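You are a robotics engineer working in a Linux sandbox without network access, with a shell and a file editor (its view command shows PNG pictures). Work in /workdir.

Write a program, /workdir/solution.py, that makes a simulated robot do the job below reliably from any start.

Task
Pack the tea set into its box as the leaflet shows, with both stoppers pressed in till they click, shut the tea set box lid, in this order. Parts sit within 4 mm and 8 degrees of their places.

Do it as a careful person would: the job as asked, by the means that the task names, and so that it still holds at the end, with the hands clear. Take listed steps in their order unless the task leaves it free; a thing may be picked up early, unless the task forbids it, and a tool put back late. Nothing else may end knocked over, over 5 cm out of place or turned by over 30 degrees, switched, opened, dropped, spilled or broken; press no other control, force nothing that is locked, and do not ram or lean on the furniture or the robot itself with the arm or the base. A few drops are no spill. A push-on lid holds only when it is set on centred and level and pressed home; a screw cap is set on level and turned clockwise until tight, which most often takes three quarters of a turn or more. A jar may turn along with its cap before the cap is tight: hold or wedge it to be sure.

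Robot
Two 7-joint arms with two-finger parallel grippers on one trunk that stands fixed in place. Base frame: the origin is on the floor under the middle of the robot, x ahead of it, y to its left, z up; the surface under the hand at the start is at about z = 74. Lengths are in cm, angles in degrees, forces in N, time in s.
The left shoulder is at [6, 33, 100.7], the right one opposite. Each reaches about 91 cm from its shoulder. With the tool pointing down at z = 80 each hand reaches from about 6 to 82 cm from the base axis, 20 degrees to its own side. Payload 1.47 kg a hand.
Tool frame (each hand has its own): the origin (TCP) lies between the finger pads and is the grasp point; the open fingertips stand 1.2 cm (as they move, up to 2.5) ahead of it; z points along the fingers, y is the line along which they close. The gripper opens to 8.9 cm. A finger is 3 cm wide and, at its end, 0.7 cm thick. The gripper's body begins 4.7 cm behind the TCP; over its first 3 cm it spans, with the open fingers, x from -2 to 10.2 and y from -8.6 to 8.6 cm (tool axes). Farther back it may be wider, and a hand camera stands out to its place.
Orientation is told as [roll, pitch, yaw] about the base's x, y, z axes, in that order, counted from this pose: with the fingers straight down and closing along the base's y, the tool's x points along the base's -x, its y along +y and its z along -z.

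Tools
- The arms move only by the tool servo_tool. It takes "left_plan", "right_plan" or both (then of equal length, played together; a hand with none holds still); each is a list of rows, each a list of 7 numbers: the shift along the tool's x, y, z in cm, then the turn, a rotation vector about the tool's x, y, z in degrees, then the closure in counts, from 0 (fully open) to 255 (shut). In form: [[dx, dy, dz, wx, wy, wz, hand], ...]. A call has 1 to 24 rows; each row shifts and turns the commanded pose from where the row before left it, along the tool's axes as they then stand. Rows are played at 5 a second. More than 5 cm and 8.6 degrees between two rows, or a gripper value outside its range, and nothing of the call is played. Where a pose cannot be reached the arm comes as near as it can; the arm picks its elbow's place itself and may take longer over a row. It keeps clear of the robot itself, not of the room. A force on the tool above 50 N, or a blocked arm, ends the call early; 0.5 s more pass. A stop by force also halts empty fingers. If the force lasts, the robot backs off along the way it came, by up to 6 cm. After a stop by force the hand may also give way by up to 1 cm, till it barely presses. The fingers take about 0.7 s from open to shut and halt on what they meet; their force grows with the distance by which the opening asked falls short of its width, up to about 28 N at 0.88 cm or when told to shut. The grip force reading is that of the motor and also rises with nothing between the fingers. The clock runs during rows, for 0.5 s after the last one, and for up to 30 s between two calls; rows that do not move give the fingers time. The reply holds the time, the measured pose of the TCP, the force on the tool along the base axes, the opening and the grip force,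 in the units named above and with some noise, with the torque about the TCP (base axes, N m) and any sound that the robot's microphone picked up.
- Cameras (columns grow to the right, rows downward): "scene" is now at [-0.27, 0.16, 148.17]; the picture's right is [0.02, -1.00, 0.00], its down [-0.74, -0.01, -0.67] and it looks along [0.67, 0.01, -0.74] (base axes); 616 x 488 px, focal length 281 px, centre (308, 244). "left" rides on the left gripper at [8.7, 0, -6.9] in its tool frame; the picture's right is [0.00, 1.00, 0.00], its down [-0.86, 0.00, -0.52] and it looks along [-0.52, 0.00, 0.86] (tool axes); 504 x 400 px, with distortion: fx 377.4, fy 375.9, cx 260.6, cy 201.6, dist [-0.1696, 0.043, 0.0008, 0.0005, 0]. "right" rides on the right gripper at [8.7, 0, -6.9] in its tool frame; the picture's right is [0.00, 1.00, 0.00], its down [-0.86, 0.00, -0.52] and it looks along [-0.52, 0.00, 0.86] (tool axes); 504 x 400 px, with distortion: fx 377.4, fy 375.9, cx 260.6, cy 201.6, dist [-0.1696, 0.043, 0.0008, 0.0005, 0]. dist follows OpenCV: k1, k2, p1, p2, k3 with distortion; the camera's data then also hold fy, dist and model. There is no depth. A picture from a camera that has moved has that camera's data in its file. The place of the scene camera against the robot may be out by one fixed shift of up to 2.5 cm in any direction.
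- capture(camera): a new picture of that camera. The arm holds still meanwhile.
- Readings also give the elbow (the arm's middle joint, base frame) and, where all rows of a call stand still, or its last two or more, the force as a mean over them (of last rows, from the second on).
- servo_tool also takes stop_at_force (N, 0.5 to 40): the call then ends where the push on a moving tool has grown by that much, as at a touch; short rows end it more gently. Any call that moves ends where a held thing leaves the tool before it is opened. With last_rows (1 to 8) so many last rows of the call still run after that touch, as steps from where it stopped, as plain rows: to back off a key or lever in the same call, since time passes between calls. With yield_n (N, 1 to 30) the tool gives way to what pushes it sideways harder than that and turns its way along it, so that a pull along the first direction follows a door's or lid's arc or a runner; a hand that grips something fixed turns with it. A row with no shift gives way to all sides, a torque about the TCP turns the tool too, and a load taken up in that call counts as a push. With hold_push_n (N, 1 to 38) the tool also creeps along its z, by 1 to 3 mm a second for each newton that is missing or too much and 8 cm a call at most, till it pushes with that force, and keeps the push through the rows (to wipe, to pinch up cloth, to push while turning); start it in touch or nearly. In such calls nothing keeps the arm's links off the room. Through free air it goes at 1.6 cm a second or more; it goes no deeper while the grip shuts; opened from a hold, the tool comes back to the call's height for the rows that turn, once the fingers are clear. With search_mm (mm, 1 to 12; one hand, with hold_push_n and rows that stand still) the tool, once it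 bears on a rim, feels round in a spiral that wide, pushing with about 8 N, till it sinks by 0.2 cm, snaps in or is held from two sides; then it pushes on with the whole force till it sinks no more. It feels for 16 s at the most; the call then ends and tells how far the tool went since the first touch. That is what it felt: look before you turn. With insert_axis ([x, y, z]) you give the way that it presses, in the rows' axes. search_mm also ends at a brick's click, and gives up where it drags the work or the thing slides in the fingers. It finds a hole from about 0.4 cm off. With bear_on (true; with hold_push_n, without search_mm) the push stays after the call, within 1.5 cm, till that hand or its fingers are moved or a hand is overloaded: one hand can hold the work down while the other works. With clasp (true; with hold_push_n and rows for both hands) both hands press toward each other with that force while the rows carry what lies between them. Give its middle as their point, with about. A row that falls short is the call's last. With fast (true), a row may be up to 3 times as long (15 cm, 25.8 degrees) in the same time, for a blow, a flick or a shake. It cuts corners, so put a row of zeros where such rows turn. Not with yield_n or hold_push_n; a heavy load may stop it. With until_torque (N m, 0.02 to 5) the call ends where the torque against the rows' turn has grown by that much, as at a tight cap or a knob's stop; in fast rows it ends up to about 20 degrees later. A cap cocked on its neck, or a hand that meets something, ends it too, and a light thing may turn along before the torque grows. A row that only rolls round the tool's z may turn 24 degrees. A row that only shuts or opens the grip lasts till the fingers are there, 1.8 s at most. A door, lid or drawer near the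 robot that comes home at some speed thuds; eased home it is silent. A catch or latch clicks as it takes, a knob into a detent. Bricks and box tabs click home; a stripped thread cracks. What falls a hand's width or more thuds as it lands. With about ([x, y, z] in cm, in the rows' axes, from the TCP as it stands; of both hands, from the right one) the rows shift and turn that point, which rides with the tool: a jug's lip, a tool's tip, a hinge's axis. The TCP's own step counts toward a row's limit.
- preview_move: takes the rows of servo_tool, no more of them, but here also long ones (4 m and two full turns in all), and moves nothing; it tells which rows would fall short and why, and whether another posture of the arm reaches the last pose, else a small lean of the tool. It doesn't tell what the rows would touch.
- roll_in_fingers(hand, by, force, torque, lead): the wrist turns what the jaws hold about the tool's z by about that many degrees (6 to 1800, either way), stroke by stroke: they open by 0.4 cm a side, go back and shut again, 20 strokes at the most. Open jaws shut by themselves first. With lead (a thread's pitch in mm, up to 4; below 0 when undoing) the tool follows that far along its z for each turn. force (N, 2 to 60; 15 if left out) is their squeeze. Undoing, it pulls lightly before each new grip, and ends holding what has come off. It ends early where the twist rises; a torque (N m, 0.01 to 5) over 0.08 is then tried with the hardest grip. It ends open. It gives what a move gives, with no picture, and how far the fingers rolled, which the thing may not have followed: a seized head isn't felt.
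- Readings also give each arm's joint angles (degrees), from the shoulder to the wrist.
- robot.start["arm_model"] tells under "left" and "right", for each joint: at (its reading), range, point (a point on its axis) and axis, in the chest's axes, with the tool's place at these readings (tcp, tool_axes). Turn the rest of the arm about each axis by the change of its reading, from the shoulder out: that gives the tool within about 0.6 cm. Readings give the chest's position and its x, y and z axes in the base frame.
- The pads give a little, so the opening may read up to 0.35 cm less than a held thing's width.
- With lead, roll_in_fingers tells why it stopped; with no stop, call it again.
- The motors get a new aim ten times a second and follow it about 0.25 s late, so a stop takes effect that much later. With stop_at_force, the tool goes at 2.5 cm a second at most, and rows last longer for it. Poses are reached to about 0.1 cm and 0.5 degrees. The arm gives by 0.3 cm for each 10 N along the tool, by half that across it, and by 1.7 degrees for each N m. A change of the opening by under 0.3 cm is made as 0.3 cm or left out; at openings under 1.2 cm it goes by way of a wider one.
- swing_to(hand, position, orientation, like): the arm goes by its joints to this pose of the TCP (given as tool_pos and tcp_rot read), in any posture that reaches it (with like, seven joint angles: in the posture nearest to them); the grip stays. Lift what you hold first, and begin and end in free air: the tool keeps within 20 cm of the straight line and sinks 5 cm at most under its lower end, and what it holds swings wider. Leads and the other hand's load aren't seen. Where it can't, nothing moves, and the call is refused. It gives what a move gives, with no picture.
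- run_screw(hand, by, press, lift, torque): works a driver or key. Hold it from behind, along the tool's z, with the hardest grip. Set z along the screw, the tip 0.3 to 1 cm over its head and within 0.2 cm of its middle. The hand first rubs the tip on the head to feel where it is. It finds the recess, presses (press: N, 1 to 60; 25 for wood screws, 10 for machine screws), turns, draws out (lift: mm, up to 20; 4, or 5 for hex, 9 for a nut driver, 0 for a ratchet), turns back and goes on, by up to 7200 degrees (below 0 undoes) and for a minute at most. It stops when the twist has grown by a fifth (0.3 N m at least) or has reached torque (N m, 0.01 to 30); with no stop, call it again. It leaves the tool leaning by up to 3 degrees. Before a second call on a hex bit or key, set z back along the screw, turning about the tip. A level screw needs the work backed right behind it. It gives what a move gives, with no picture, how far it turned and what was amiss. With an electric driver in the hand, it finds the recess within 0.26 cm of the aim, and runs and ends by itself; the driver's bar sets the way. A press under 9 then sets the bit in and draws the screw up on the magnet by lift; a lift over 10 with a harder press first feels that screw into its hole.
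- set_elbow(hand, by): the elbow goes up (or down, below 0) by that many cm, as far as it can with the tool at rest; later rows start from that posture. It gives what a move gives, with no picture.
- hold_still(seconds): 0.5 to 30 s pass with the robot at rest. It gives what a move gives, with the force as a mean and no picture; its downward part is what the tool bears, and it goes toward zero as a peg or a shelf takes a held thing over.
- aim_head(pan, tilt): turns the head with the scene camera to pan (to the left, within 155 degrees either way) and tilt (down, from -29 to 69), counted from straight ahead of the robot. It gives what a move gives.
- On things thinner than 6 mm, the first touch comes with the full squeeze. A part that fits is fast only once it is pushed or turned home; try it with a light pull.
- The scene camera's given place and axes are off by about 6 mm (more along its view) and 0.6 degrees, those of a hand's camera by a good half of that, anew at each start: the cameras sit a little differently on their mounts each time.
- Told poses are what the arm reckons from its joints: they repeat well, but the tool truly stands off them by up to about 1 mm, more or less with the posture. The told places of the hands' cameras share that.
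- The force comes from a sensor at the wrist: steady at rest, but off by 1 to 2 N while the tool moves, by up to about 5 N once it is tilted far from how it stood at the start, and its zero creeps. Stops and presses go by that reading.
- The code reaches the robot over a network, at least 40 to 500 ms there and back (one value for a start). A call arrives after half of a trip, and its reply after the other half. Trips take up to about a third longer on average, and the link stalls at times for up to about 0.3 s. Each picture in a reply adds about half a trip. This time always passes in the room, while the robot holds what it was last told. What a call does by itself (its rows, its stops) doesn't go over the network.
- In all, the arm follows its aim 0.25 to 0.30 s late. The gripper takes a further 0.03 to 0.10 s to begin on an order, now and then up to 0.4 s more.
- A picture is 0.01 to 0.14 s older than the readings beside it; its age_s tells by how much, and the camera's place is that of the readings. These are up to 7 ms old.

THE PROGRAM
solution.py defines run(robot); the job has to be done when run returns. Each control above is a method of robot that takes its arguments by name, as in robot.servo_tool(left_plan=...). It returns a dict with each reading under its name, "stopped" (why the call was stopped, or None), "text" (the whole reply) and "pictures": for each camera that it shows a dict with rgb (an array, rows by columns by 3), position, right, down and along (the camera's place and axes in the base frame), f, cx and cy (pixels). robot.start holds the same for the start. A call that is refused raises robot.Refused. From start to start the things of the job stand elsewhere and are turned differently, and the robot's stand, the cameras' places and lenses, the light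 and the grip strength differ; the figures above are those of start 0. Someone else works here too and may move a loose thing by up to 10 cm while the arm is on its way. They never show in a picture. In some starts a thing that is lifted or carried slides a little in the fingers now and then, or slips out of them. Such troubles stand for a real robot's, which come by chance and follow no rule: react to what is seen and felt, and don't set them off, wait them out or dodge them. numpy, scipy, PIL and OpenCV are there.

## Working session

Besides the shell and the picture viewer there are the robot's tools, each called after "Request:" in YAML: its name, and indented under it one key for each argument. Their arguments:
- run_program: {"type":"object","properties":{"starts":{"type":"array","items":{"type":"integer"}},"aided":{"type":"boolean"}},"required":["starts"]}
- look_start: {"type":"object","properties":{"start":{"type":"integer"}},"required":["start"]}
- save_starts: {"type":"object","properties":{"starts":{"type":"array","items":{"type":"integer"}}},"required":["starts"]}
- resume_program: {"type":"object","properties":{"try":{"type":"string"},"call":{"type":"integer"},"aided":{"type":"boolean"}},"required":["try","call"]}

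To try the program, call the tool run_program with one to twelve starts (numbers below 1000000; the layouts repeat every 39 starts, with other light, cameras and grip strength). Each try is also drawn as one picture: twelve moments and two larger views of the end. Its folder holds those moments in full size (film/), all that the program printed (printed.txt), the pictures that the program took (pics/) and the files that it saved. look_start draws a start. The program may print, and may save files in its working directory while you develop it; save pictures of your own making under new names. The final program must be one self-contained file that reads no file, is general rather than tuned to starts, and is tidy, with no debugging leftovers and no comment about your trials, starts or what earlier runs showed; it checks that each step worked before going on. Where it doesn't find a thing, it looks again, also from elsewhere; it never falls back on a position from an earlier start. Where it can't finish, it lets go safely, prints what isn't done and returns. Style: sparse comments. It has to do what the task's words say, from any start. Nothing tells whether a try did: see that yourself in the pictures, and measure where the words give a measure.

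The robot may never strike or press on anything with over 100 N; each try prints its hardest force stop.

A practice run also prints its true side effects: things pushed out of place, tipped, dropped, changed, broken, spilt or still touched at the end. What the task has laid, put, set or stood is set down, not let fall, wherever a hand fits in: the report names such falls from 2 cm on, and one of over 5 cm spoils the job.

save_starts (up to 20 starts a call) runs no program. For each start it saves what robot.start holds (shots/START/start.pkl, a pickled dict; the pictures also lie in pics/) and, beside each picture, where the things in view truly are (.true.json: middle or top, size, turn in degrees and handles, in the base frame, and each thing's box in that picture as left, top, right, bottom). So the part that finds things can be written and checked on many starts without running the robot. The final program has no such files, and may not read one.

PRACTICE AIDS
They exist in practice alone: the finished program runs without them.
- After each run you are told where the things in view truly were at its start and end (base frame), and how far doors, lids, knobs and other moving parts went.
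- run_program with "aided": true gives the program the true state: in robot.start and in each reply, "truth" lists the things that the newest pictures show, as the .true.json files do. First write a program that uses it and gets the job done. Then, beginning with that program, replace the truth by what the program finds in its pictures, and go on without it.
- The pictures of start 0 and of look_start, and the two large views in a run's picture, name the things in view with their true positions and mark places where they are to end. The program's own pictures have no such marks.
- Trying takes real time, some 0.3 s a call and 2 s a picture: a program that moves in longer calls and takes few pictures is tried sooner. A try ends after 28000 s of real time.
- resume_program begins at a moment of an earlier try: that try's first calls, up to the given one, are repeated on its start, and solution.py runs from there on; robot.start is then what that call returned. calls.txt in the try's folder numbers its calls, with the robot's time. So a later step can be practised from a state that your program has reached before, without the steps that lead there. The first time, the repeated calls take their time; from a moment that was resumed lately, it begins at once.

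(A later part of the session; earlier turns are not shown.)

View /workdir/dev/v.png

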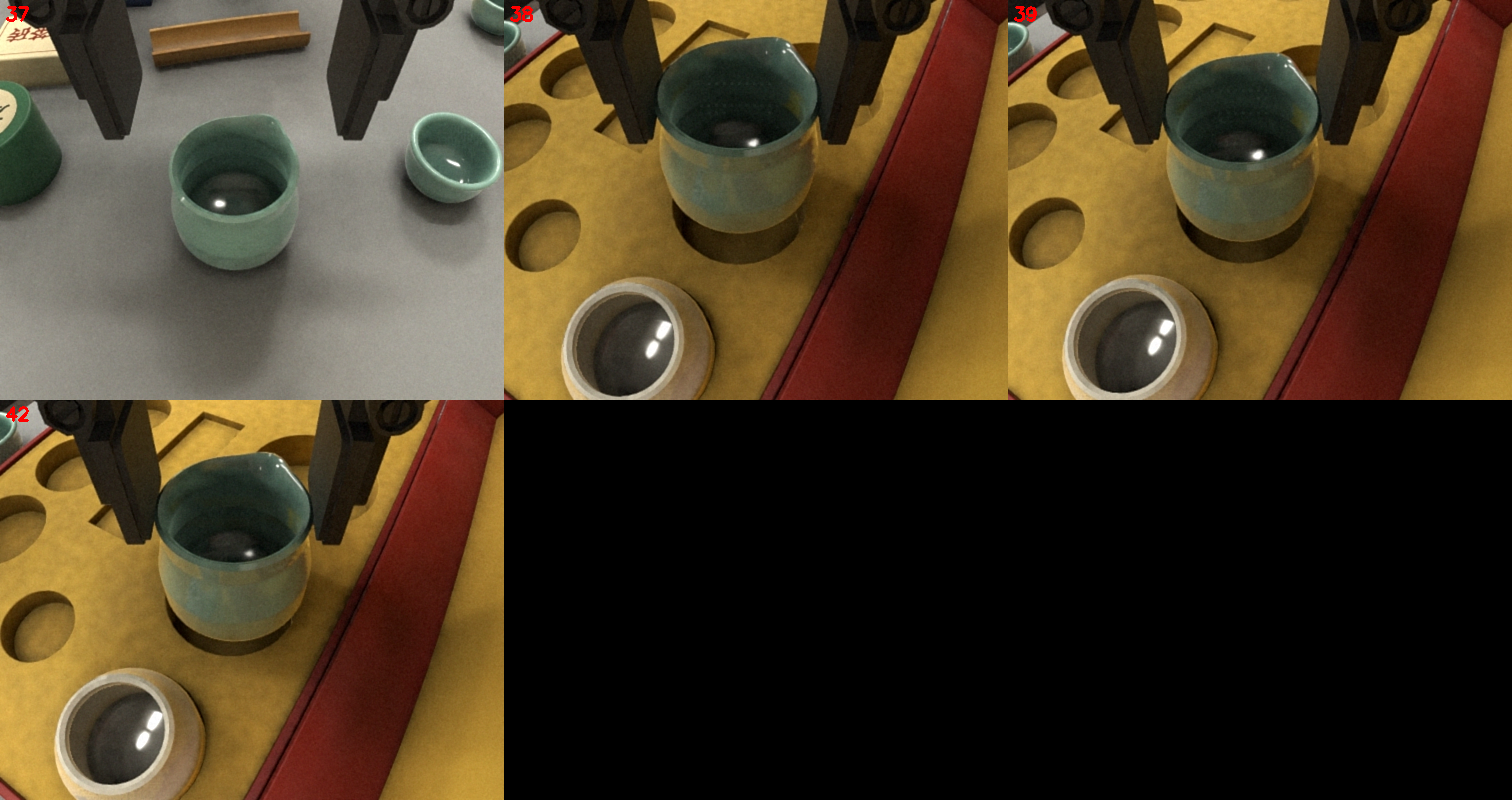

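```bash
cd /workdir/dev; cat pics.py; cat load.py; sed -n '/^def fit(/,/^def turn_of/p' ../src/c_vision.py
```

```text
from load import *
import pickle,glob
def pics(run):
    P=pickle.load(open(glob.glob(f"/workdir/runs/{run}"+("" if "start" in run else "*")+f"/pics.pkl")[0],'rb'))
    for p in P: p['pic']['rgb']=cv2.imdecode(p['pic']['rgb'],1)
    return P
def mkview(p,eye=None):
    v=View(p['pic'],p['balance'] if p['balance'] is not None else (0,0))
    if p['side']!='scene':
        v.mount(p['eye'] if eye is None else eye); b=finger_balls(p['opening']); v.cover_balls(apply(p['tool'],b[:,:3]),b[:,3]+0.4)
    return v
class Canvas:
    def __init__(s,p,k=2): s.k=k; s.im=cv2.resize(p['pic']['rgb'][...,::-1],None,fx=k,fy=k,interpolation=cv2.INTER_CUBIC)
    def dots(s,px,c,r=1):
        for x in np.reshape(px,(-1,2)):
            if np.isfinite(x).all() and abs(x).max()<3000: cv2.circle(s.im,tuple((((x+0.5)*s.k-0.5)*16).round().astype(int).tolist()),int(r*16),c,-1,cv2.LINE_AA,4)
    def out(s,t=''):
        im=np.ascontiguousarray(s.im[::-1,::-1]); cv2.putText(im,str(t),(5,20),0,0.6,(0,0,255),2); return im
def sheet(ims,cols,f='/workdir/dev/v.png'):
    ims=list(ims)
    while len(ims)%cols: ims.append(np.zeros_like(ims[0]))
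    cv2.imwrite(f,np.vstack([np.hstack(ims[i:i+cols]) for i in range(0,len(ims),cols)]))
import glob
SRC=''.join(open(f).read() for f in sorted(glob.glob('/workdir/src/*.py')))
open('/tmp/sol_all.py','w').write(SRC)
import sys;sys.path.insert(0,'/tmp')
from sol_all import *
np.set_printoptions(precision=2,suppress=True,linewidth=170)
def fit(views, edges_at, pose, spread, spans, brighter_outside=False, axes=None):
    """Move a pose onto the pictures' edges. Gives the pose and the share of edges that agree.

    spread holds three shifts and three turns, in the frame of the given axes or that of the pose.
    """
    basis = pose if axes is None else axes
    offset = inverse(basis) @ pose

    def shift(x):
        return basis @ frame(x[:3], x[3:]) @ offset

    def residuals(x):
        return np.concatenate([misfit(view, shift(x), edges) for view, edges in zip(views, found)])

    x = np.zeros(6)
    for span in spans:
        found = [find_edges(view, edges_at(view, shift(x)), shift(x), span, brighter_outside) for view in views]
        if sum(len(edges[0]) for edges in found) < 8:
            return pose, 0.0
        scale = float(views[-1].scale(shift(x)[:3, 3]))
        x = adjust(residuals, x, spread, max(0.5, 0.25 * span * scale))
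    agreeing = (np.abs(residuals(x)) < max(0.9, 0.07 * scale)).sum()
    return shift(x), float(agreeing / max(sum(edges[3] for edges in found), 16))


def marks_of(view, kind, pose):
    """Edge samples that show how the part is turned, without those that this view hides."""
    eye, edges = apply(inverse(pose), view.position), [kind.marks]
    if kind is PITCHER:
        toward = eye - kind.marks[:, 0]
        return kind.marks[(np.cross(kind.marks[:, 1], UP) * toward).sum(1) < 0.12 * norm(toward)]
    if not kind.tubes:
        return kind.marks
    for tube, side in itertools.product(kind.tubes, (1, -1)):
        out = np.cross(np.gradient(tube[:, :3], axis=0), eye - tube[:, :3])
        edges.append(outline(tube[:, :3] + side * tube[:, 3:] * out / norm(out)[:, None], closed=False))
    edges = np.concatenate(edges)
    rays = edges[:, None, 0] + np.linspace(0, 8, 17)[:, None] * (eye - edges[:, None, 0]) / norm(eye)
    return edges[(norm(rays[..., :2]) > np.interp(rays[..., 2], kind.z, kind.r, 0, 0)).all(1)]


def fit_part(views, kind, pose, spread, spans, marks=False, axes=None):
    def edges_at(view, T):
        return np.r_[silhouette(view, kind, T), kind.inner, marks_of(view, kind, T) if marks else NO_EDGES]
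    return fit(views, edges_at, pose, spread, spans, axes=axes)


def crispness(view, pixels, normals, reach, full=0.1):
    """From 0 to 1, how much more the picture changes across each edge sample than along it."""
    across, along = (contrast(view, pixels, d, reach) for d in (normals, normals[..., ::-1] * [-1, 1]))
    return np.clip((across - along) / full, 0, 1)


def turn_of(view, kind, pose):
```

```bash
cd /workdir/dev; cat > sl.py <<'E'
from pics import *
import sys,pickle,collections
from multiprocessing import Pool
cv2.setNumThreads(1)
K={k.name:k for k in KINDS}
def fits(view,tool,width,kind,pose,heading):
    tip = tip_ahead(width)
    fingers = [cuboid(tool, (-1.55, 1.55), y, (tip - 5, tip + 0.05)) for y in ((width / 2, width / 2 + 1.3), (-width / 2 - 1.3, -width / 2))]
    close=[view.but(covered=0 * view.covered, solids=fingers)]
    pads, turn = frame(apply(pose, UP * kind.contact), heading), bool(kind.period)
    rough = fit_part(close, kind, pose, (0.5, 0.1, 0.5, 1, 5, 0), (1.0, 0.5, 0.2), False, pads)[0]
    return [fit_part(close, kind, start, (0.08, 0.05, 0.05+0.1*(i>1), 0.3, 1, 2 * turn), (0.25, 0.15, 0.1), True, pads) for i,start in enumerate((pose, rough, frame(-0.35*UP)@pose, frame(-0.7*UP)@pose, frame(-1.05*UP)@pose))]
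def one(run):
    out=[]
    for i,p in enumerate(pics(run)):
        if 'sight_load' not in p['who'] or not p['load']: continue
        kind=K[p['load'][0]]; pose=p['tool']@p['load'][1]; c=(-0.75*(kind is POT),0,kind.height/2)
        ts=[t for t in p['truth'] if t['name'].endswith(kind.name.split()[-1])]
        if not ts: continue
        t=min(ts,key=lambda t:norm(np.array(t['centre'])-apply(pose,c)))
        if norm(np.array(t['centre'])-apply(pose,c))>2: continue
        v=mkview(p); h=bearing(p['tool'][:2,1])+90
        for s in (0,0.5,0.8):
            if s and i%2: continue
            pr=frame(s*UP)@pose
            r=fits(v,p['tool'],p['opening'],kind,pr,h)
            out.append((run,i,kind.name,s,apply(pr,c)-t['centre'],[(apply(T,c)-t['centre'],a) for T,a in r]))
    return out
if __name__=='__main__':
    runs=[r.split('/')[-1] for r in sorted(glob.glob('/workdir/runs/05[0]_*')+glob.glob('/workdir/runs/048_*'))]
    with Pool(2) as pool: R=sum(pool.map(one,runs),[])
    pickle.dump(R,open('sl.pkl','wb')); print(len(R))
E
time ./py sl.py
cat > sl2.py <<'E'
import pickle,numpy as np,collections
np.set_printoptions(precision=2,suppress=True,linewidth=170)
R=pickle.load(open('sl.pkl','rb'))
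def old(r):
    f,s=r[5][:2]; e,a=s if s[1]>f[1]+.15 else f
    return e if a>.4 else r[4]
def new(m):
    def g(r):
        f=r[5][0]; s=max(r[5][1:],key=lambda x:x[1]); e,a=s if s[1]>f[1]+m else f
        return e if a>.4 else r[4]
    return g
def new2(m):
    def g(r):
        f=r[5][0]; s=max(r[5][2:],key=lambda x:x[1]); e,a=s if s[1]>f[1]+m else f
        return e if a>.4 else r[4]
    return g
for s in (0,.5,.8):
    Q=[r for r in R if r[3]==s]
    for n,g in (('old',old),('new.15',new(.15)),('new.1',new(.1)),('noRough.15',new2(.15)),('noRough.1',new2(.1))):
        E=np.array([g(r) for r in Q]); xy=np.hypot(E[:,0],E[:,1])
        bad=collections.Counter(r[2] for r,e,x in zip(Q,E,xy) if abs(e[2])>.3 or x>.25)
        print(s,n,len(Q),'z>.3',(abs(E[:,2])>.3).sum(),'xy>.25',(xy>.25).sum(),dict(bad))
print('real slides')
for r in R:
    if r[3]==0 and (abs(r[4][2])>.3 or np.hypot(*r[4][:2])>.3): print(r[:3],r[4],[(e.round(1).tolist(),round(a,2)) for e,a in r[5]])
E
./py sl2.py
```

```text
619
0 old 311 z>.3 7 xy>.25 8 {'scoop': 3, 'cup': 2, 'black stopper': 2, 'lid rest': 2, 'pitcher': 4, 'white stopper': 1, 'black caddy': 1}
0 new.15 311 z>.3 5 xy>.25 8 {'scoop': 4, 'cup': 2, 'black stopper': 2, 'lid rest': 2, 'pitcher': 1, 'white stopper': 1, 'black caddy': 1}
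0 new.1 311 z>.3 6 xy>.25 10 {'scoop': 5, 'strainer': 1, 'cup': 2, 'black stopper': 2, 'lid rest': 2, 'black caddy': 3, 'white stopper': 1}
0 noRough.15 311 z>.3 9 xy>.25 6 {'scoop': 6, 'pot lid': 2, 'black stopper': 3, 'cup': 2, 'pitcher': 1, 'black caddy': 1}
0 noRough.1 311 z>.3 12 xy>.25 6 {'scoop': 7, 'pot lid': 3, 'black stopper': 3, 'strainer': 1, 'cup': 2, 'white stopper': 1, 'black caddy': 1}
0.5 old 154 z>.3 54 xy>.25 23 {'strainer': 7, 'black caddy': 7, 'tea pet': 3, 'pitcher': 11, 'pot': 3, 'cup': 14, 'black stopper': 3, 'pot lid': 3, 'scoop': 6, 'lid rest': 5, 'white caddy': 1}
0.5 new.15 154 z>.3 21 xy>.25 18 {'strainer': 7, 'black caddy': 5, 'pot': 2, 'cup': 6, 'pot lid': 2, 'pitcher': 2, 'scoop': 4, 'black stopper': 2, 'tea pet': 1, 'lid rest': 2}
0.5 new.1 154 z>.3 17 xy>.25 19 {'strainer': 5, 'black caddy': 5, 'pot': 1, 'cup': 6, 'pot lid': 2, 'pitcher': 2, 'black stopper': 2, 'scoop': 3, 'tea pet': 1, 'lid rest': 2}
0.5 noRough.15 154 z>.3 26 xy>.25 9 {'strainer': 6, 'black caddy': 6, 'pot': 2, 'pot lid': 3, 'cup': 5, 'scoop': 5, 'pitcher': 2, 'black stopper': 2, 'tea pet': 1, 'lid rest': 1}
0.5 noRough.1 154 z>.3 20 xy>.25 10 {'strainer': 5, 'black caddy': 6, 'pot': 1, 'pot lid': 2, 'cup': 4, 'scoop': 5, 'pitcher': 1, 'black stopper': 2, 'tea pet': 1, 'lid rest': 1}
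0.8 old 154 z>.3 116 xy>.25 40 {'strainer': 9, 'scoop': 8, 'tea pet': 11, 'cup': 42, 'black caddy': 10, 'pitcher': 11, 'pot': 6, 'pot lid': 8, 'black stopper': 4, 'white caddy': 4, 'lid rest': 8, 'white stopper': 1}
0.8 new.15 154 z>.3 26 xy>.25 15 {'strainer': 8, 'scoop': 6, 'black caddy': 8, 'pot': 3, 'pot lid': 3, 'cup': 2, 'pitcher': 3, 'black stopper': 2, 'lid rest': 1}
0.8 new.1 154 z>.3 19 xy>.25 15 {'strainer': 7, 'scoop': 4, 'pot lid': 3, 'cup': 2, 'pitcher': 3, 'black stopper': 2, 'black caddy': 6, 'pot': 1, 'lid rest': 1}
0.8 noRough.15 154 z>.3 28 xy>.25 10 {'strainer': 9, 'black caddy': 8, 'pot': 3, 'pot lid': 3, 'cup': 2, 'scoop': 5, 'pitcher': 3, 'black stopper': 2, 'lid rest': 1}
0.8 noRough.1 154 z>.3 18 xy>.25 10 {'strainer': 6, 'pot lid': 2, 'cup': 2, 'scoop': 3, 'pitcher': 3, 'black stopper': 2, 'black caddy': 6, 'pot': 1, 'lid rest': 1}
real slides
('048_start134', 23, 'pitcher') [ 0.04 -0.07  0.44] [([0.1, 0.0, 0.4], 0.54), ([0.1, -0.0, 0.2], 0.8), ([0.1, -0.1, 0.1], 0.84), ([0.0, -0.1, -0.3], 0.65), ([0.0, -0.1, -0.5], 0.64)]
('048_start135', 46, 'scoop') [-0.1   0.04 -0.49] [([-0.1, 0.1, -0.5], 0.76), ([-0.1, 0.0, -0.1], 0.93), ([-0.1, 0.0, -0.9], 0.64), ([-0.1, -0.0, -1.2], 0.74), ([-0.1, -0.0, -1.5], 0.64)]
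('048_start135', 60, 'cup') [-0.09 -0.38  0.05] [([-0.1, -0.2, 0.1], 0.9), ([-0.1, -0.2, 0.1], 0.94), ([-0.1, -0.4, -0.3], 0.64), ([-0.1, -0.3, -0.6], 0.67), ([-0.1, -0.4, -1.0], 0.71)]
('050_start141', 62, 'cup') [-0.08 -0.39 -0.01] [([-0.1, -0.2, -0.1], 0.92), ([-0.1, -0.2, -0.0], 1.0), ([-0.1, -0.3, -0.4], 0.72), ([-0.1, -0.4, -0.6], 0.58), ([-0.1, -0.4, -1.1], 0.46)]
('050_start149', 53, 'pot lid') [-0.1  -0.06 -0.3 ] [([-0.2, -0.0, -0.3], 0.68), ([-0.1, -0.1, -0.0], 1.0), ([-0.1, -0.0, -0.7], 0.68), ([-0.1, -0.0, -1.0], 0.7), ([-0.1, -0.1, -1.4], 0.66)]
('050_start151', 39, 'pitcher') [-0.05 -0.03  0.72] [([-0.0, -0.0, 0.7], 0.61), ([0.1, -0.3, 0.7], 0.73), ([-0.0, -0.2, 0.4], 0.58), ([-0.0, -0.0, 0.0], 0.85), ([-0.1, -0.0, -0.3], 0.69)]
('050_start151', 40, 'pitcher') [-0.05 -0.07  0.73] [([-0.1, -0.1, 0.8], 0.66), ([0.1, -0.3, 0.7], 0.72), ([0.0, -0.2, 0.3], 0.57), ([-0.1, -0.1, 0.1], 0.8), ([-0.1, -0.1, -0.3], 0.67)]
('050_start151', 41, 'pitcher') [-0.14 -0.01  0.69] [([-0.1, -0.0, 0.7], 0.57), ([0.0, -0.2, 0.6], 0.69), ([-0.1, -0.1, 0.4], 0.65), ([-0.1, -0.0, 0.0], 0.86), ([-0.1, -0.0, -0.3], 0.68)]
('050_start151', 42, 'pitcher') [-0.17  0.02  0.72] [([-0.2, 0.0, 0.7], 0.58), ([0.0, -0.3, 0.6], 0.72), ([-0.1, -0.1, 0.5], 0.65), ([-0.1, -0.0, 0.0], 0.85), ([-0.2, -0.0, -0.2], 0.52)]
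('050_start151', 83, 'scoop') [ 0.15 -0.19 -0.38] [([0.1, -0.2, -0.4], 0.82), ([0.1, 0.5, -0.6], 0.91), ([0.1, -0.2, -0.7], 0.95), ([0.1, -0.2, -0.9], 0.8), ([0.2, -0.2, -1.3], 0.73)]
('050_start153', 17, 'white caddy') [0.01 0.09 0.58] [([0.0, 0.0, 0.6], 0.41), ([-0.0, 0.0, 0.1], 0.96), ([-0.0, 0.0, 0.0], 0.96), ([-0.0, 0.0, 0.0], 0.96), ([-0.1, 0.1, -0.4], 0.66)]
('050_start153', 23, 'pitcher') [0.02 0.   0.34] [([-0.0, -0.1, 0.3], 0.62), ([-0.0, -0.2, 0.3], 0.64), ([-0.1, -0.0, 0.1], 0.75), ([0.0, 0.1, -0.3], 0.49), ([0.0, -0.1, -0.7], 0.51)]
('050_start155', 55, 'scoop') [-0.    0.41 -0.06] [([-0.0, 0.4, -0.1], 0.77), ([-0.0, -0.1, -0.1], 0.97), ([-0.0, 0.4, -0.1], 0.79), ([0.0, 0.4, -0.3], 0.84), ([0.1, 0.4, -1.1], 0.79)]
real	0m13.918s
user	0m26.548s
sys	0m0.514s
```

```bash
cd /workdir/dev; cat > c28.py <<'E'
from ed import *
sub(E,'''    def in_box(self, point):''','''    def overhung(self, kind, pose):
        """Whether a part that is lifted from there would touch the lid."""
        lid = cuboid(lid_frame(self.box, self.angle), (-HALF_X, HALF_X), (0, 2 * HALF_Y), (0, LID_DEPTH))
        hull = apply(pose, kind.hull) + UP * np.arange(HOVER + 1)[:, None, None]
        return bool((hull @ lid[:, :3].T < lid[:, 3] + 0.1).all(-1).any())

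    def in_box(self, point):''')
sub(F,'''        cost += np.inf if part.toppled else self.misgivings(arm, states)''','''        cost += np.inf if part.toppled or self.world.overhung(kind, pose) else self.misgivings(arm, states)''')
sub(F,'''        options = []
        for end, arm in itertools.product((1, -1), arms if part.kind is SCOOP else ()):
''','''        if part.kind is not SCOOP or self.world.overhung(SCOOP, part.pose):
            return None
        options = []
        for end, arm in itertools.product((1, -1), arms):
''')
sub(B,'''                self.reading = self.robot.swing_to(
                    hand=self.side, position=T[:3, 3].tolist(), like=np.degrees(joints).tolist(),
                    orientation=Rotation.from_matrix(T[:3, :3] @ DOWN).as_euler('xyz', degrees=True).tolist())
                self.bumped = self.reading['stopped']
''','''                self.bumped = self.take_in(self.robot.swing_to(
                    hand=self.side, position=T[:3, 3].tolist(), like=np.degrees(joints).tolist(),
                    orientation=Rotation.from_matrix(T[:3, :3] @ DOWN).as_euler('xyz', degrees=True).tolist()))
''')
sub(B,'''        self.reading = self.robot.servo_tool(**{f'{self.side}_plan': plan}, **options)
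        self.sounds += ''.join(line for line in self.reading['text'].splitlines() if line.startswith('heard'))
        if self.reading['stopped']:
            self.aimed = self.pose
        return self.reading['stopped']
''','''        if stopped := self.take_in(self.robot.servo_tool(**{f'{self.side}_plan': plan}, **options)):
            self.aimed = self.pose
        return stopped
''')
sub(B,'''    def swing(self, posture):''','''    def take_in(self, reply):
        self.reading = reply
        self.sounds += ''.join(line for line in reply['text'].splitlines() if line.startswith('heard'))
        return reply['stopped']

    def heard(self, sound):
        """Whether this sound has come since the last asking."""
        sounds, self.sounds = self.sounds, ''
        return sound in sounds

    def swing(self, posture):''')
sub(G,'''            stopped = arm.swing(posture)
            if stopped or''','''            stopped = arm.swing(posture)
            if arm.heard('thud') and self.world.angle and not self.planner.holds:
                self.world.angle, self.world.in_doubt = find_box(self.look_from_head(), self.world.box, self.world.rest)[1], True
                if not self.world.angle:
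                    raise Mishap('the lid has fallen shut')
            if stopped or''')
sub(G,'''        firm, slid = (fit_part(close, kind, start, (0.08, 0.05, 0.05, 0.3, 1 + 2 * jolted, 2 * turn), (0.25, 0.15, 0.1), True, pads)
                      for start in (pose, rough))
        pose, agree = slid if slid[1] > firm[1] + 0.15 else firm
''','''        starts = [(pose, 0.05), (rough, 0.05), *[(frame(-UP * slide) @ pose, 0.15) for slide in (0.35, 0.7, 1.05)]]
        firm, *slid = (fit_part(close, kind, start, (0.08, 0.05, rise, 0.3, 1 + 2 * jolted, 2 * turn), (0.25, 0.15, 0.1), True, pads)
                       for start, rise in starts)
        pose, agree = max(firm, *slid, key=lambda found: found[1] + 0.15 * (found is firm))
''')
sub(G,'''        arm.sounds, nudge = '', np.zeros(3)
        for attempt in range(5):
            self.refit_box(*self.sight_load(arm, attempt > 0))
''','''        nudge = np.zeros(3)
        for attempt in range(5):
            held = arm.load.at
            self.refit_box(*self.sight_load(arm, attempt > 0))
            nudge *= norm(arm.load.at - held) < 0.35
''')
sub(G,'''        for force in (13, 19, 25):
            if 'snap' not in arm.sounds:
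                arm.line(shifted(goal, -UP * force / 8), 0.15, stop_at_force=force)
        return 'snap' in arm.sounds
''','''        for force in (13, 19, 25):
            arm.line(shifted(goal, -UP * force / 8), 0.15, stop_at_force=force)
            if arm.heard('snap'):
                return True
        return False
''')
E
python3 c28.py; grep -n "sounds" ../src/*.py; grep -h "heard: snap" ../runs/0[45]*/trace.txt | awk '{print $4}' | sort | uniq -c
```

```text
../src/b_arm.py:125:        self.sounds, self.bumped = '', None
../src/b_arm.py:162:        self.sounds += ''.join(line for line in reply['text'].splitlines() if line.startswith('heard'))
../src/b_arm.py:167:        sounds, self.sounds = self.sounds, ''
../src/b_arm.py:168:        return sound in sounds
     84 pack>put>press_home>line
```

```bash
cd /workdir/dev; cat > c29.py <<'E'
from ed import *
sub(G,'''            if arm.heard('thud') and self.world.angle and not self.planner.holds:
                self.world.angle, self.world.in_doubt = find_box(self.look_from_head(), self.world.box, self.world.rest)[1], True
                if not self.world.angle:
                    raise Mishap('the lid has fallen shut')
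''','''            if arm.heard('thud') and self.world.angle and not (self.planner.holds or self.world.in_doubt):
                self.world.in_doubt = True
                raise Mishap('something has fallen, perhaps the lid')
''')
sub(G,'''        arm.line(shifted(arm.state, UP * 5))
        self.close_up(np.array''','''        arm.line(shifted(arm.state, UP * 5))
        arm.sounds = ''
        self.close_up(np.array''')
E
python3 c29.py; sh build.sh; ./py mock.py 38 | cut -c1-400; sh tr.sh 050_start150 380 420 170
```

```text
38 calls 357 pics 51 cpu 50 lid 0  S:pot lidx2 | Lr20 | S:scoopx3 | Ll45 | Lr0 | !357 The tea set is packed and the lid is shut.
380 678 r carry>go>swing 0 [62.99 -13.35 88.59] [0. 12.2 -98.4] F [0.5 0.5 -0.3] o 3.0 23.3 
381 679 r carry>go>swing 0 [61.93 -2.91 84.29] [0. 12. -95.1] F [0.7 0.9 -0.4] o 3.0 24.3 
382 PIC 81 right sight_load>look>look
 sight_load scoop agree 0.95 d [-0.02 0.03 -0.08] rot [-0. -0.25 -0.]
 <genexpr> scoop agree 1.00 d [0. 0.02 -0.02] rot [-0. 0.12 0.16]
 <genexpr> scoop agree 0.98 d [0.01 -0. 0.] rot [-0. 0.01 0.13]
 settle box agree 0.99 d [0.07 0.05 -0.] rot [0. 0. -0.08]
383 681 r put>align>line 4 [61.92 -2.93 81.31] [0. 12. -95.1] F [0.3 0.3 -0.2] o 3.0 23.7 
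384 683 r put>feel_down>line 5 [61.91 -3. 80.5] [0. 12. -95.1] F [0.6 0.7 0.1] o 3.0 24.4 
 ## feel_down (None, (0.04))
385 684 r put>press_home>line 3 [61.93 -2.98 80.26] [0. 12. -95.1] F [0.4 0.3 0.1] o 3.0 24.4 
386 686 r release>let_go>grip 1 [61.94 -2.98 80.28] [0. 12. -95.1] F [0.4 0.2 0.1] o 4.2 0.0 
387 688 r release>let_go>line 5 [61.92 -3. 84.29] [0. 12. -95.1] F [0.4 0.3 0.] o 4.2 0.0 
388 PIC 82 right sits_well>look>look
 settle box agree 0.97 d [-0.06 -0.02 -0.01] rot [0. 0. 0.]
 measure scoop agree 1.00 d [-0.04 0.09 0.05] rot [-0.12 0.08 -0.01]
389 693 r travel>go>swing 0 [62.13 -3.51 87.73] [0. -0.1 93.7] F [0.5 0.5 -0.6] o 4.2 0.1 
390 694 r travel>go>grip 1 [62.14 -3.53 87.76] [0. -0.1 93.8] F [0.3 0.5 -0.5] o 8.85 0.0 
391 PIC 83 right close_up>look>look
 settle box agree 0.97 d [0. -0. -0.] rot [0. 0. 0.]
 settle box agree 1.00 d [-0.02 -0.05 -0.02] rot [0. 0. -0.02]
 measure scoop agree 0.91 d [-0.07 0.06 0.27] rot [-0.89 2.59 0.28]
 ## sits_well ('scoop', False, ([-0.07, 0.06, 0.27, -0.89, 2.59, 0.28]), ('true', [0.11, 0.05, -0.07], 'yaw', 0, 'tilt', 0, 'box', [0.08, -0.03]))
!! Setback: the scoop does not sit well
392 696 r travel>go>grip 1 [62.14 -3.53 87.76] [0. -0.1 93.8] F [0.5 0.6 -0.4] o 4.25 0.0 
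393 697 r travel>go>swing 0 [61.88 -2.79 84.5] [0.1 -12. 85.4] F [0.2 0.5 -0.3] o 4.25 0.1 
394 PIC 84 right reach_for>look>look
 settle box agree 0.99 d [0.04 0.01 -0.02] rot [0. 0. 0.02]
 measure scoop agree 0.89 d [0.02 0. -0.] rot [-0.05 0.16 0.06]
 ## reach_for ('scoop', ([61.95, -2.4 , 77.1]), -95, 'right', ([61.93, -2.86, 80.48, -94.73, -12.]), ([61.85, -2.84, 80.21, -95.05, -12.]), (0.0), ('true', [0.17, 0.06, -
395 699 r take>align>line 3 [61.94 -2.85 83.52] [0.1 -12. 85.3] F [0.4 0.4 -0.2] o 4.25 0.1 
396 702 r pack>take>line 8 [61.95 -2.88 80.55] [0.1 -12. 85.3] F [0.5 0.4 0.3] o 4.25 0.1 
397 703 r pack>take>grip 1 [61.95 -2.88 80.57] [0.1 -12. 85.3] F [0.1 0.3 0.5] o 3.0 23.8 
398 705 r pack>take>line 5 [61.94 -2.84 84.56] [0.1 -12. 85.3] F [0.3 0.6 -0.5] o 3.0 23.5 
399 706 r carry>go>swing 0 [61.85 -2.83 84.19] [0.1 -12. 84.8] F [0.4 0.3 0.] o 3.0 24.1 
400 PIC 85 right sight_load>look>look
 sight_load scoop agree 0.67 d [-0. -0.05 -0.15] rot [-0.03 -0.85 0.]
 <genexpr> scoop agree 0.73 d [0.04 0.03 -0.02] rot [-0. 0.34 -1.25]
 <genexpr> scoop agree 0.74 d [0. -0.01 -0.01] rot [-0. -0.15 -0.01]
 settle box agree 0.99 d [-0.01 -0.03 -0.02] rot [0. 0. -0.03]
401 708 r put>align>line 4 [61.84 -2.76 81.39] [0. -9. 86.3] F [0.2 0.3 -0.2] o 3.0 23.8 
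402 709 r put>feel_down>line 5 [61.81 -2.77 80.87] [0.1 -9. 86.2] F [0.1 0.3 0.5] o 3.0 23.7 STOP row 5 (right hand): the force on the tool changed by as much as was aske
403 710 r put>feel_down>line 2 [61.83 -2.76 80.86] [0.1 -9. 86.2] F [-0.6 0. 3.1] o 3.0 23.9 
 ## feel_down (([0.43, 0.9 , 0.]), (0.35))
404 712 r pack>put>line 5 [61.84 -2.72 84.33] [0. -9. 86.3] F [0. 0.3 -0.4] o 3.0 23.9 
405 PIC 86 right sight_load>look>look
 sight_load scoop agree 0.67 d [-0.01 0.03 -0.04] rot [-0.01 -0.65 -0.]
 <genexpr> scoop agree 0.77 d [0. 0.04 -0.02] rot [0.01 -0.57 -0.07]
 <genexpr> scoop agree 0.77 d [0. 0.01 -0.01] rot [0.01 0.12 -0.05]
 settle box agree 0.99 d [0.02 0.01 0.04] rot [0. 0. 0.01]
406 714 r put>align>line 4 [61.84 -2.61 81.45] [0. -9.5 86.3] F [0.6 0.4 -0.1] o 3.0 23.7 
407 716 r put>feel_down>line 5 [61.91 -2.6 80.64] [0. -9.7 86.2] F [0.8 0.1 1.4] o 3.0 23.5 
 ## feel_down (([-0.28, -0.96, 0.]), (0.07))
408 718 r pack>put>line 5 [61.83 -2.56 84.43] [0. -9.5 86.3] F [0.3 0.6 -0.5] o 3.0 24.1 
409 PIC 87 right sight_load>look>look
 sight_load scoop agree 0.67 d [-0.01 0. 0.11] rot [-0.04 2.51 0.]
 <genexpr> scoop agree 0.76 d [-0.01 -0.02 -0.01] rot [0. 0.9 0.32]
 <genexpr> scoop agree 0.72 d [0.02 0. 0.] rot [0. 0.26 -0.03]
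 settle box agree 0.99 d [-0.01 -0.02 -0.01] rot [0. 0. 0.04]
410 720 r put>align>line 4 [61.83 -2.71 81.45] [0.1 -8.5 85.8] F [0.3 0.2 -0.2] o 3.0 23.3 
411 722 r put>feel_down>line 5 [61.85 -2.7 80.84] [0.1 -8.4 85.8] F [0.1 0.5 0.7] o 3.0 23.5 STOP row 5 (right hand): the force on the tool changed by as much as was aske
412 723 r put>feel_down>line 2 [61.87 -2.7 80.82] [0.1 -8.4 85.8] F [-1.5 -0.3 4.5] o 3.0 23.3 
 ## feel_down (([-0.75, 0.66, 0.]), (0.25))
413 725 r pack>put>line 5 [61.85 -2.71 84.36] [0.1 -8.5 85.8] F [0.5 0.5 -0.7] o 3.0 24.1 
414 PIC 88 right sight_load>look>look
 sight_load scoop agree 0.63 d [-0.03 -0.02 0.01] rot [-0.03 -0.64 -0.]
 <genexpr> scoop agree 0.73 d [-0.01 -0.02 -0.] rot [0. -0.35 -0.1]
 <genexpr> scoop agree 0.76 d [0.01 -0. -0.01] rot [0. 0.28 -0.08]
 settle box agree 0.99 d [-0.01 0.02 -0.] rot [0. 0. -0.01]
415 726 r put>align>line 4 [61.72 -2.66 81.44] [0.1 -9. 85.8] F [0.2 0.5 0.] o 3.0 23.8 
416 728 r put>feel_down>line 5 [61.73 -2.69 80.82] [0.1 -8.9 85.8] F [0.2 0.4 -0.3] o 3.0 23.5 STOP row 5 (right hand): the force on the tool changed by as much as was as
417 730 r put>feel_down>line 2 [61.8 -2.66 80.67] [0.1 -9.1 85.8] F [0.2 0.2 0.9] o 3.0 23.9 
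 ## feel_down (None, (0.1))
418 731 r put>press_home>line 3 [61.8 -2.68 80.5] [0.1 -9.1 85.8] F [0.7 0.5 0.5] o 3.0 24.1 STOP row 3 (right hand): the force on the tool changed by as much as was aske
419 732 r release>let_go>grip 1 [61.79 -2.68 80.5] [0.1 -9. 85.8] F [0.2 0.6 -0.2] o 4.2 0.1 
420 734 r release>let_go>line 5 [61.76 -2.7 84.54] [0.1 -9.1 85.8] F [0.4 0.3 -0.1] o 4.2 0.1 
```

```bash
cd /workdir/dev; cat > sc.py <<'E'
from pics import *
import sys,pickle,collections
from multiprocessing import Pool
cv2.setNumThreads(1)
K={k.name:k for k in KINDS}
def one(run):
    out=[];P=pics(run)
    for i,p in enumerate(P[:-1]):
        if 'sits_well' not in p['who'] or not p['parts'] or p['parts'][-1][0]!='scoop' or 'close_up' not in P[i+1]['who']: continue
        pk=Packer.__new__(Packer); w=pk.world=World(); w.box=p['box']; w.parts=[Part(K[n],T,seat=SEATS[s] if s is not None else None) for n,T,s in p['parts']]
        part=w.parts[-1]; views=[mkview(q) for q in P[i:i+2]]
        for v in views: v.solids=w.solids()
        t=[t for t in P[i+1]['truth']+p['truth'] if t['name'].endswith('scoop')][0]
        boxes=[]
        for v in views: pk.refit_box(v); boxes.append(w.box)
        foam = cuboid(w.box, (-HALF_X, HALF_X), (-HALF_Y, HALF_Y), (0, FOAM))
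        views = [view.but(pose=w.box @ inverse(box) @ view.pose, solids=view.solids + [foam]) for view, box in zip(views, boxes)]
        S=w.seat_pose(part.seat); s='%s %d true z %.1f tilt %s |'%(run,i,t['centre'][2],t.get('tilt'))
        for spread,spans in (((0.3,0.3,0.24,2,4,4),(0.5,0.25,0.12)),((0.3,0.3,0.05,2,0.3,2),(0.25,0.12))):
            T,a=fit_part(views,SCOOP,S,spread,spans); s+=' %.2f %s'%(a,twist(inverse(S)@T)[[2,3,4]])
        out.append(s)
    return out
if __name__=='__main__':
    runs=[r.split('/')[-1] for r in sorted(sum((glob.glob('/workdir/runs/%s_*'%n) for n in sys.argv[1:]),[]))]
    with Pool(2) as pool: print('\n'.join(sum(pool.map(one,runs),[])))
E
./py sc.py 044 045 046 047 048 050
```

```text
047_start10 58 true z 77.5 tilt 0 | 0.98 [ 0.04 -0.4  -0.76] 0.98 [ 0.01 -0.53 -0.04]
047_start12 53 true z 77.5 tilt 0 | 1.00 [0.03 0.37 0.12] 0.95 [ 0.01  0.4  -0.05]
047_start4 50 true z 77.5 tilt 0 | 0.95 [-0.03 -1.26  0.12] 0.97 [-0.01 -1.48  0.04]
047_start5 58 true z 77.5 tilt 0 | 1.00 [-0.01  0.23 -0.44] 1.00 [-0.    0.32 -0.03]
047_start53 57 true z 77.5 tilt 0 | 0.97 [-0.03  1.11 -0.51] 0.99 [-0.02  1.25 -0.05]
047_start7 51 true z 77.5 tilt 0 | 0.99 [0.   0.83 0.56] 0.97 [0.   0.99 0.04]
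047_start8 52 true z 77.5 tilt 0 | 0.98 [-0.04 -0.73 -0.03] 0.98 [-0.02 -0.67  0.  ]
047_start9 59 true z 77.5 tilt 0 | 0.97 [-0.   -0.26 -0.41] 0.95 [-0.   -0.   -0.06]
048_start133 58 true z 77.5 tilt 0 | 0.93 [ 0.03 -1.44  0.19] 0.93 [ 0.01 -1.5   0.01]
048_start133 63 true z 77.5 tilt 0 | 0.70 [-0.28  1.11 -0.34] 0.50 [-0.07  2.87 -0.06]
048_start134 47 true z 77.5 tilt 0 | 0.83 [ 0.23 -0.74 -0.97] 0.54 [ 0.02 -0.02 -0.02]
048_start135 47 true z 77.5 tilt 0 | 0.99 [-0.05 -0.04 -0.13] 0.98 [-0.02  0.52  0.02]
048_start136 63 true z 77.5 tilt 0 | 0.97 [-0.08  0.12  0.23] 0.98 [-0.03  0.04  0.  ]
048_start137 52 true z 77.5 tilt 0 | 0.97 [-0.01  1.91  0.09] 0.92 [-0.01  1.65  0.01]
048_start137 57 true z 77.5 tilt 0 | 1.00 [-0.07 -0.07  0.32] 1.00 [-0.03  0.38  0.03]
048_start138 49 true z 77.5 tilt 0 | 0.97 [-0.04 -1.04 -0.13] 0.99 [-0.02 -0.87 -0.02]
048_start139 55 true z 77.5 tilt 0 | 0.99 [ 0.02 -0.49 -0.  ] 1.00 [ 0.   -0.5  -0.01]
048_start140 56 true z 77.5 tilt 0 | 0.85 [ 0.18 -0.27  2.1 ] 0.71 [ 0.04 -0.44  0.03]
048_start144 68 true z 77.5 tilt 0 | 0.98 [-0.    0.75 -0.35] 0.98 [-0.    0.78 -0.03]
050_start141 50 true z 77.5 tilt 0 | 1.00 [ 0.02  0.18 -0.08] 1.00 [ 0.01  0.19 -0.01]
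050_start145 51 true z 77.5 tilt 0 | 0.99 [ 0.02 -0.06  0.54] 0.98 [ 0.02 -0.61  0.07]
050_start146 46 true z 77.5 tilt 0 | 0.97 [ 0.02  0.1  -0.36] 0.97 [ 0.   -0.01 -0.  ]
050_start148 78 true z 77.5 tilt 0 | 0.99 [ 0.01  1.6  -0.66] 0.99 [ 0.    1.59 -0.06]
050_start149 60 true z 77.5 tilt 0 | 0.98 [ 0.04 -0.11 -0.51] 0.97 [ 0.01 -0.01 -0.02]
050_start150 82 true z 77.5 tilt 0 | 0.93 [ 0.23 -0.87  2.41] 0.63 [ 0.05 -0.99  0.03]
050_start150 89 true z 77.5 tilt 0 | 0.98 [ 0.05 -0.96  0.22] 0.97 [ 0.02 -0.86  0.01]
050_start151 84 true z 77.5 tilt 0 | 0.96 [-0.36 -0.81  0.2 ] 0.78 [-0.06  0.05  0.03]
050_start152 53 true z 77.5 tilt 0 | 0.97 [ 0.04 -0.73 -0.69] 0.98 [ 0.02 -0.91 -0.05]
050_start153 53 true z 77.5 tilt 0 | 0.98 [ 0.01 -0.43 -0.55] 0.98 [ 0.01 -0.51 -0.03]
050_start155 63 true z 77.5 tilt 0 | 1.00 [-0.   -0.81 -0.07] 1.00 [ 0.   -0.62 -0.02]
```

```bash
cd /workdir/dev; cat > sc2.py <<'E'
from pics import *
import sys
K={k.name:k for k in KINDS}; ims=[]
for run,i in (('050_start150',82),('048_start140',56),('050_start151',84)):
    P=pics(run);p=P[i]
    pk=Packer.__new__(Packer); w=pk.world=World(); w.box=p['box']; w.parts=[Part(K[n],T,seat=SEATS[s] if s is not None else None) for n,T,s in p['parts']]
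    part=w.parts[-1]; views=[mkview(q) for q in P[i:i+2]]
    for v,q in zip(views,P[i:i+2]):
        v.solids=w.solids(); pk.refit_box(v); S=w.seat_pose(part.seat)
        foam = cuboid(w.box, (-HALF_X, HALF_X), (-HALF_Y, HALF_Y), (0, FOAM)); v=v.but(solids=v.solids+[foam])
        T,a=fit_part([v],SCOOP,S,(0.3,0.3,0.02,1,0.3,4),(0.5,0.25,0.12)); t=[t for t in q['truth'] if t['name'].endswith('scoop')][0]; b=[t for t in q['truth'] if t['name']=='tea set box'][0]
        print(run,q['side'],round(a,2),twist(inverse(S)@T),'true',apply(inverse(frame([*b['centre'][:2],74],b['yaw'])),t['centre'])-part.seat.at,t['yaw']-b['yaw'], 'box',w.box[:3,3]-[*b['centre'][:2],74])
        c=Canvas(q,3); c.dots(v.project(apply(T,silhouette(v,SCOOP,T)[:,0])),(0,255,0),1.5); x,y=(v.project(T[:3,3][None]+UP)[0]*3).astype(int)
        im=cv2.copyMakeBorder(c.im,500,500,500,500,0)[y+500-200:y+500+200,x+500-400:x+500+400]; ims.append(np.ascontiguousarray(im[::-1,::-1]))
sheet(ims,2)
E
./py sc2.py
```

```text
050_start150 right 1.0 [-0.04  0.09  0.   -0.04  0.01 -0.02] true [0.11 0.05 0.7 ] 0.0 box [-0.03  0.01  0.05]
050_start150 right 1.0 [-0.02  0.11 -0.   -0.01  0.02 -0.13] true [0.11 0.05 0.7 ] 0.0 box [-0.08  0.04  0.02]
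048_start140 right 0.74 [-0.05 -0.01  0.   -0.04  0.01 -0.11] true [-0.02 -0.01  0.7 ] -1.0 box [ 0.07 -0.01  0.03]
048_start140 right 1.0 [ 0.06  0.06  0.   -0.12  0.01 -1.38] true [-0.02 -0.01  0.7 ] -1.0 box [-0.14 -0.08 -0.01]
050_start151 right 0.73 [ 0.15  0.02 -0.01 -0.04  0.02 -0.5 ] true [ 0.  -0.2  0.7] 0.0 box [-0.08 -0.13  0.03]
050_start151 right 0.86 [-0.06  0.1  -0.01  0.13 -0.02 -0.02] true [ 0.  -0.2  0.7] 0.0 box [-0.   -0.07  0.04]
```

View /workdir/dev/v.png

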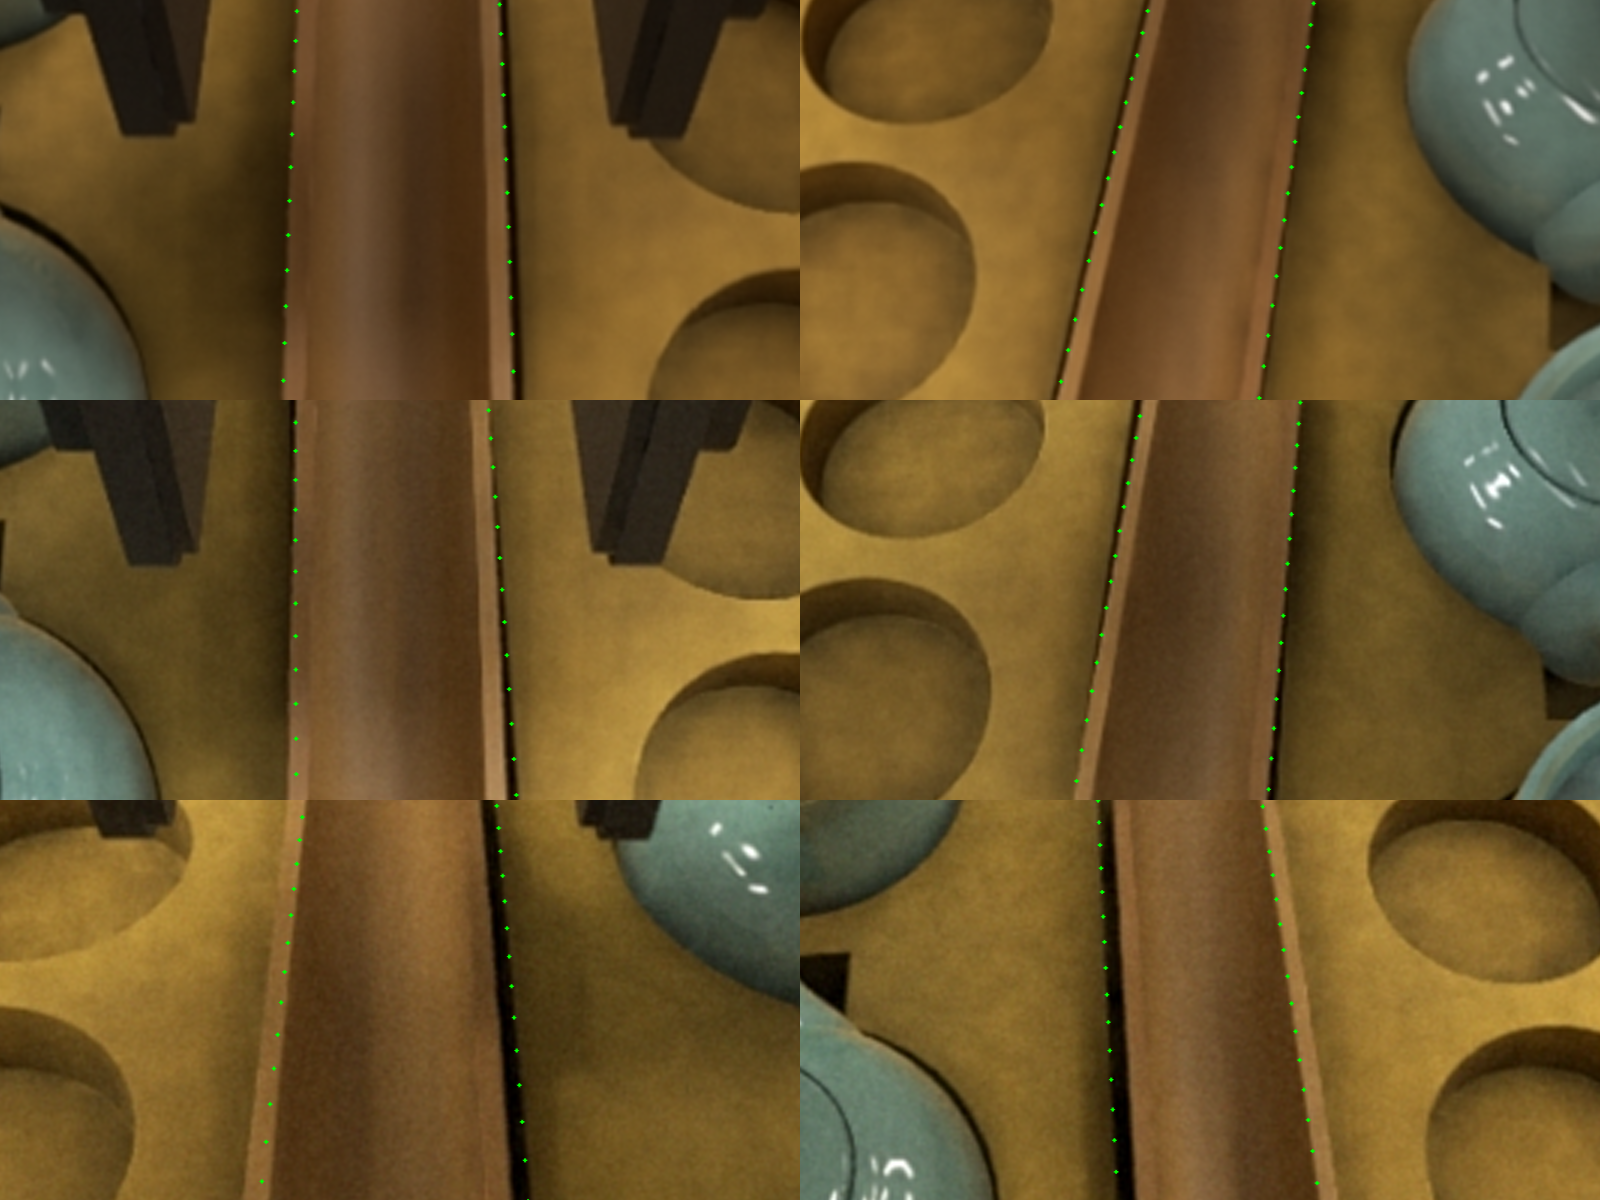

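```bash
cd /workdir/dev; python3 - <<'E'
s=open('sc.py').read()
a=s.index("        for spread,spans in");b=s.index("        out.append(s)")
s=s[:a]+'''        for S0 in (S, S@frame((-0.15,0,-0.29),(0,3,0))):
            F=[fit_part(views,SCOOP,S0@frame((0,y,0)),(0.3,0.3,0.24,2,4,4),spans) for y,spans in ((0,(0.5,0.25,0.12)),(-0.1,(0.12,0.1)),(0.1,(0.12,0.1)))]
            T,a=max(F,key=lambda f:f[1]); s+=' %.2f %s |'%(a,twist(inverse(S0)@T)[[2,4]])
'''+s[b:]
open('sc.py','w').write(s)
E
./py sc.py 047 048 050
```

```text
047_start10 58 true z 77.5 tilt 0 | 0.98 [ 0.04 -0.76] | 1.00 [ 0.32 -3.64] |
047_start12 53 true z 77.5 tilt 0 | 1.00 [0.03 0.12] | 0.98 [ 0.28 -3.4 ] |
047_start4 50 true z 77.5 tilt 0 | 0.97 [-0.02  0.02] | 0.98 [ 0.25 -3.11] |
047_start5 58 true z 77.5 tilt 0 | 1.00 [-0.01 -0.44] | 0.98 [ 0.25 -3.14] |
047_start53 57 true z 77.5 tilt 0 | 0.97 [-0.03 -0.51] | 0.96 [ 0.24 -3.66] |
047_start7 51 true z 77.5 tilt 0 | 0.99 [0.   0.56] | 1.00 [ 0.28 -2.47] |
047_start8 52 true z 77.5 tilt 0 | 0.98 [-0.04 -0.03] | 0.98 [ 0.24 -2.64] |
047_start9 59 true z 77.5 tilt 0 | 0.97 [-0.   -0.41] | 0.97 [ 0.27 -3.4 ] |
048_start133 58 true z 77.5 tilt 0 | 0.98 [0.03 0.17] | 0.93 [ 0.31 -2.44] |
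048_start133 63 true z 77.5 tilt 0 | 0.88 [ 0.07 -0.16] | 0.70 [-0.   -3.42] |
048_start134 47 true z 77.5 tilt 0 | 0.98 [0.09 0.21] | 0.98 [ 0.37 -2.81] |
048_start135 47 true z 77.5 tilt 0 | 0.99 [-0.05 -0.13] | 0.98 [ 0.21 -2.7 ] |
048_start136 63 true z 77.5 tilt 0 | 0.97 [-0.08  0.23] | 0.99 [ 0.21 -2.84] |
048_start137 52 true z 77.5 tilt 0 | 0.97 [-0.01  0.09] | 0.96 [ 0.29 -3.29] |
048_start137 57 true z 77.5 tilt 0 | 1.00 [-0.07  0.32] | 1.00 [ 0.22 -2.41] |
048_start138 49 true z 77.5 tilt 0 | 0.97 [-0.04 -0.13] | 1.00 [ 0.24 -3.22] |
048_start139 55 true z 77.5 tilt 0 | 0.99 [ 0.02 -0.  ] | 0.98 [ 0.27 -3.41] |
048_start140 56 true z 77.5 tilt 0 | 0.95 [ 0.24 -3.29] | 0.99 [ 0.3  -2.42] |
048_start144 68 true z 77.5 tilt 0 | 0.98 [-0.   -0.35] | 1.00 [ 0.27 -3.33] |
050_start141 50 true z 77.5 tilt 0 | 1.00 [ 0.02 -0.08] | 0.98 [ 0.31 -2.82] |
050_start145 51 true z 77.5 tilt 0 | 0.99 [0.02 0.54] | 0.99 [ 0.26 -2.67] |
050_start146 46 true z 77.5 tilt 0 | 0.98 [ 0.02 -0.21] | 0.99 [ 0.29 -3.02] |
050_start148 78 true z 77.5 tilt 0 | 0.99 [ 0.01 -0.66] | 0.99 [ 0.3  -3.22] |
050_start149 60 true z 77.5 tilt 0 | 0.98 [ 0.04 -0.51] | 0.99 [ 0.31 -2.56] |
050_start150 82 true z 77.5 tilt 0 | 0.99 [0.02 0.27] | 0.99 [ 0.3  -2.73] |
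050_start150 89 true z 77.5 tilt 0 | 0.98 [0.05 0.22] | 0.97 [ 0.34 -2.5 ] |
050_start151 84 true z 77.5 tilt 0 | 1.00 [0.11 0.19] | 0.99 [-0.11 -2.43] |
050_start152 53 true z 77.5 tilt 0 | 0.97 [ 0.04 -0.69] | 0.98 [ 0.32 -3.4 ] |
050_start153 53 true z 77.5 tilt 0 | 0.98 [ 0.01 -0.55] | 0.99 [ 0.29 -3.31] |
050_start155 63 true z 77.5 tilt 0 | 1.00 [-0.   -0.07] | 0.98 [ 0.23 -3.  ] |
```

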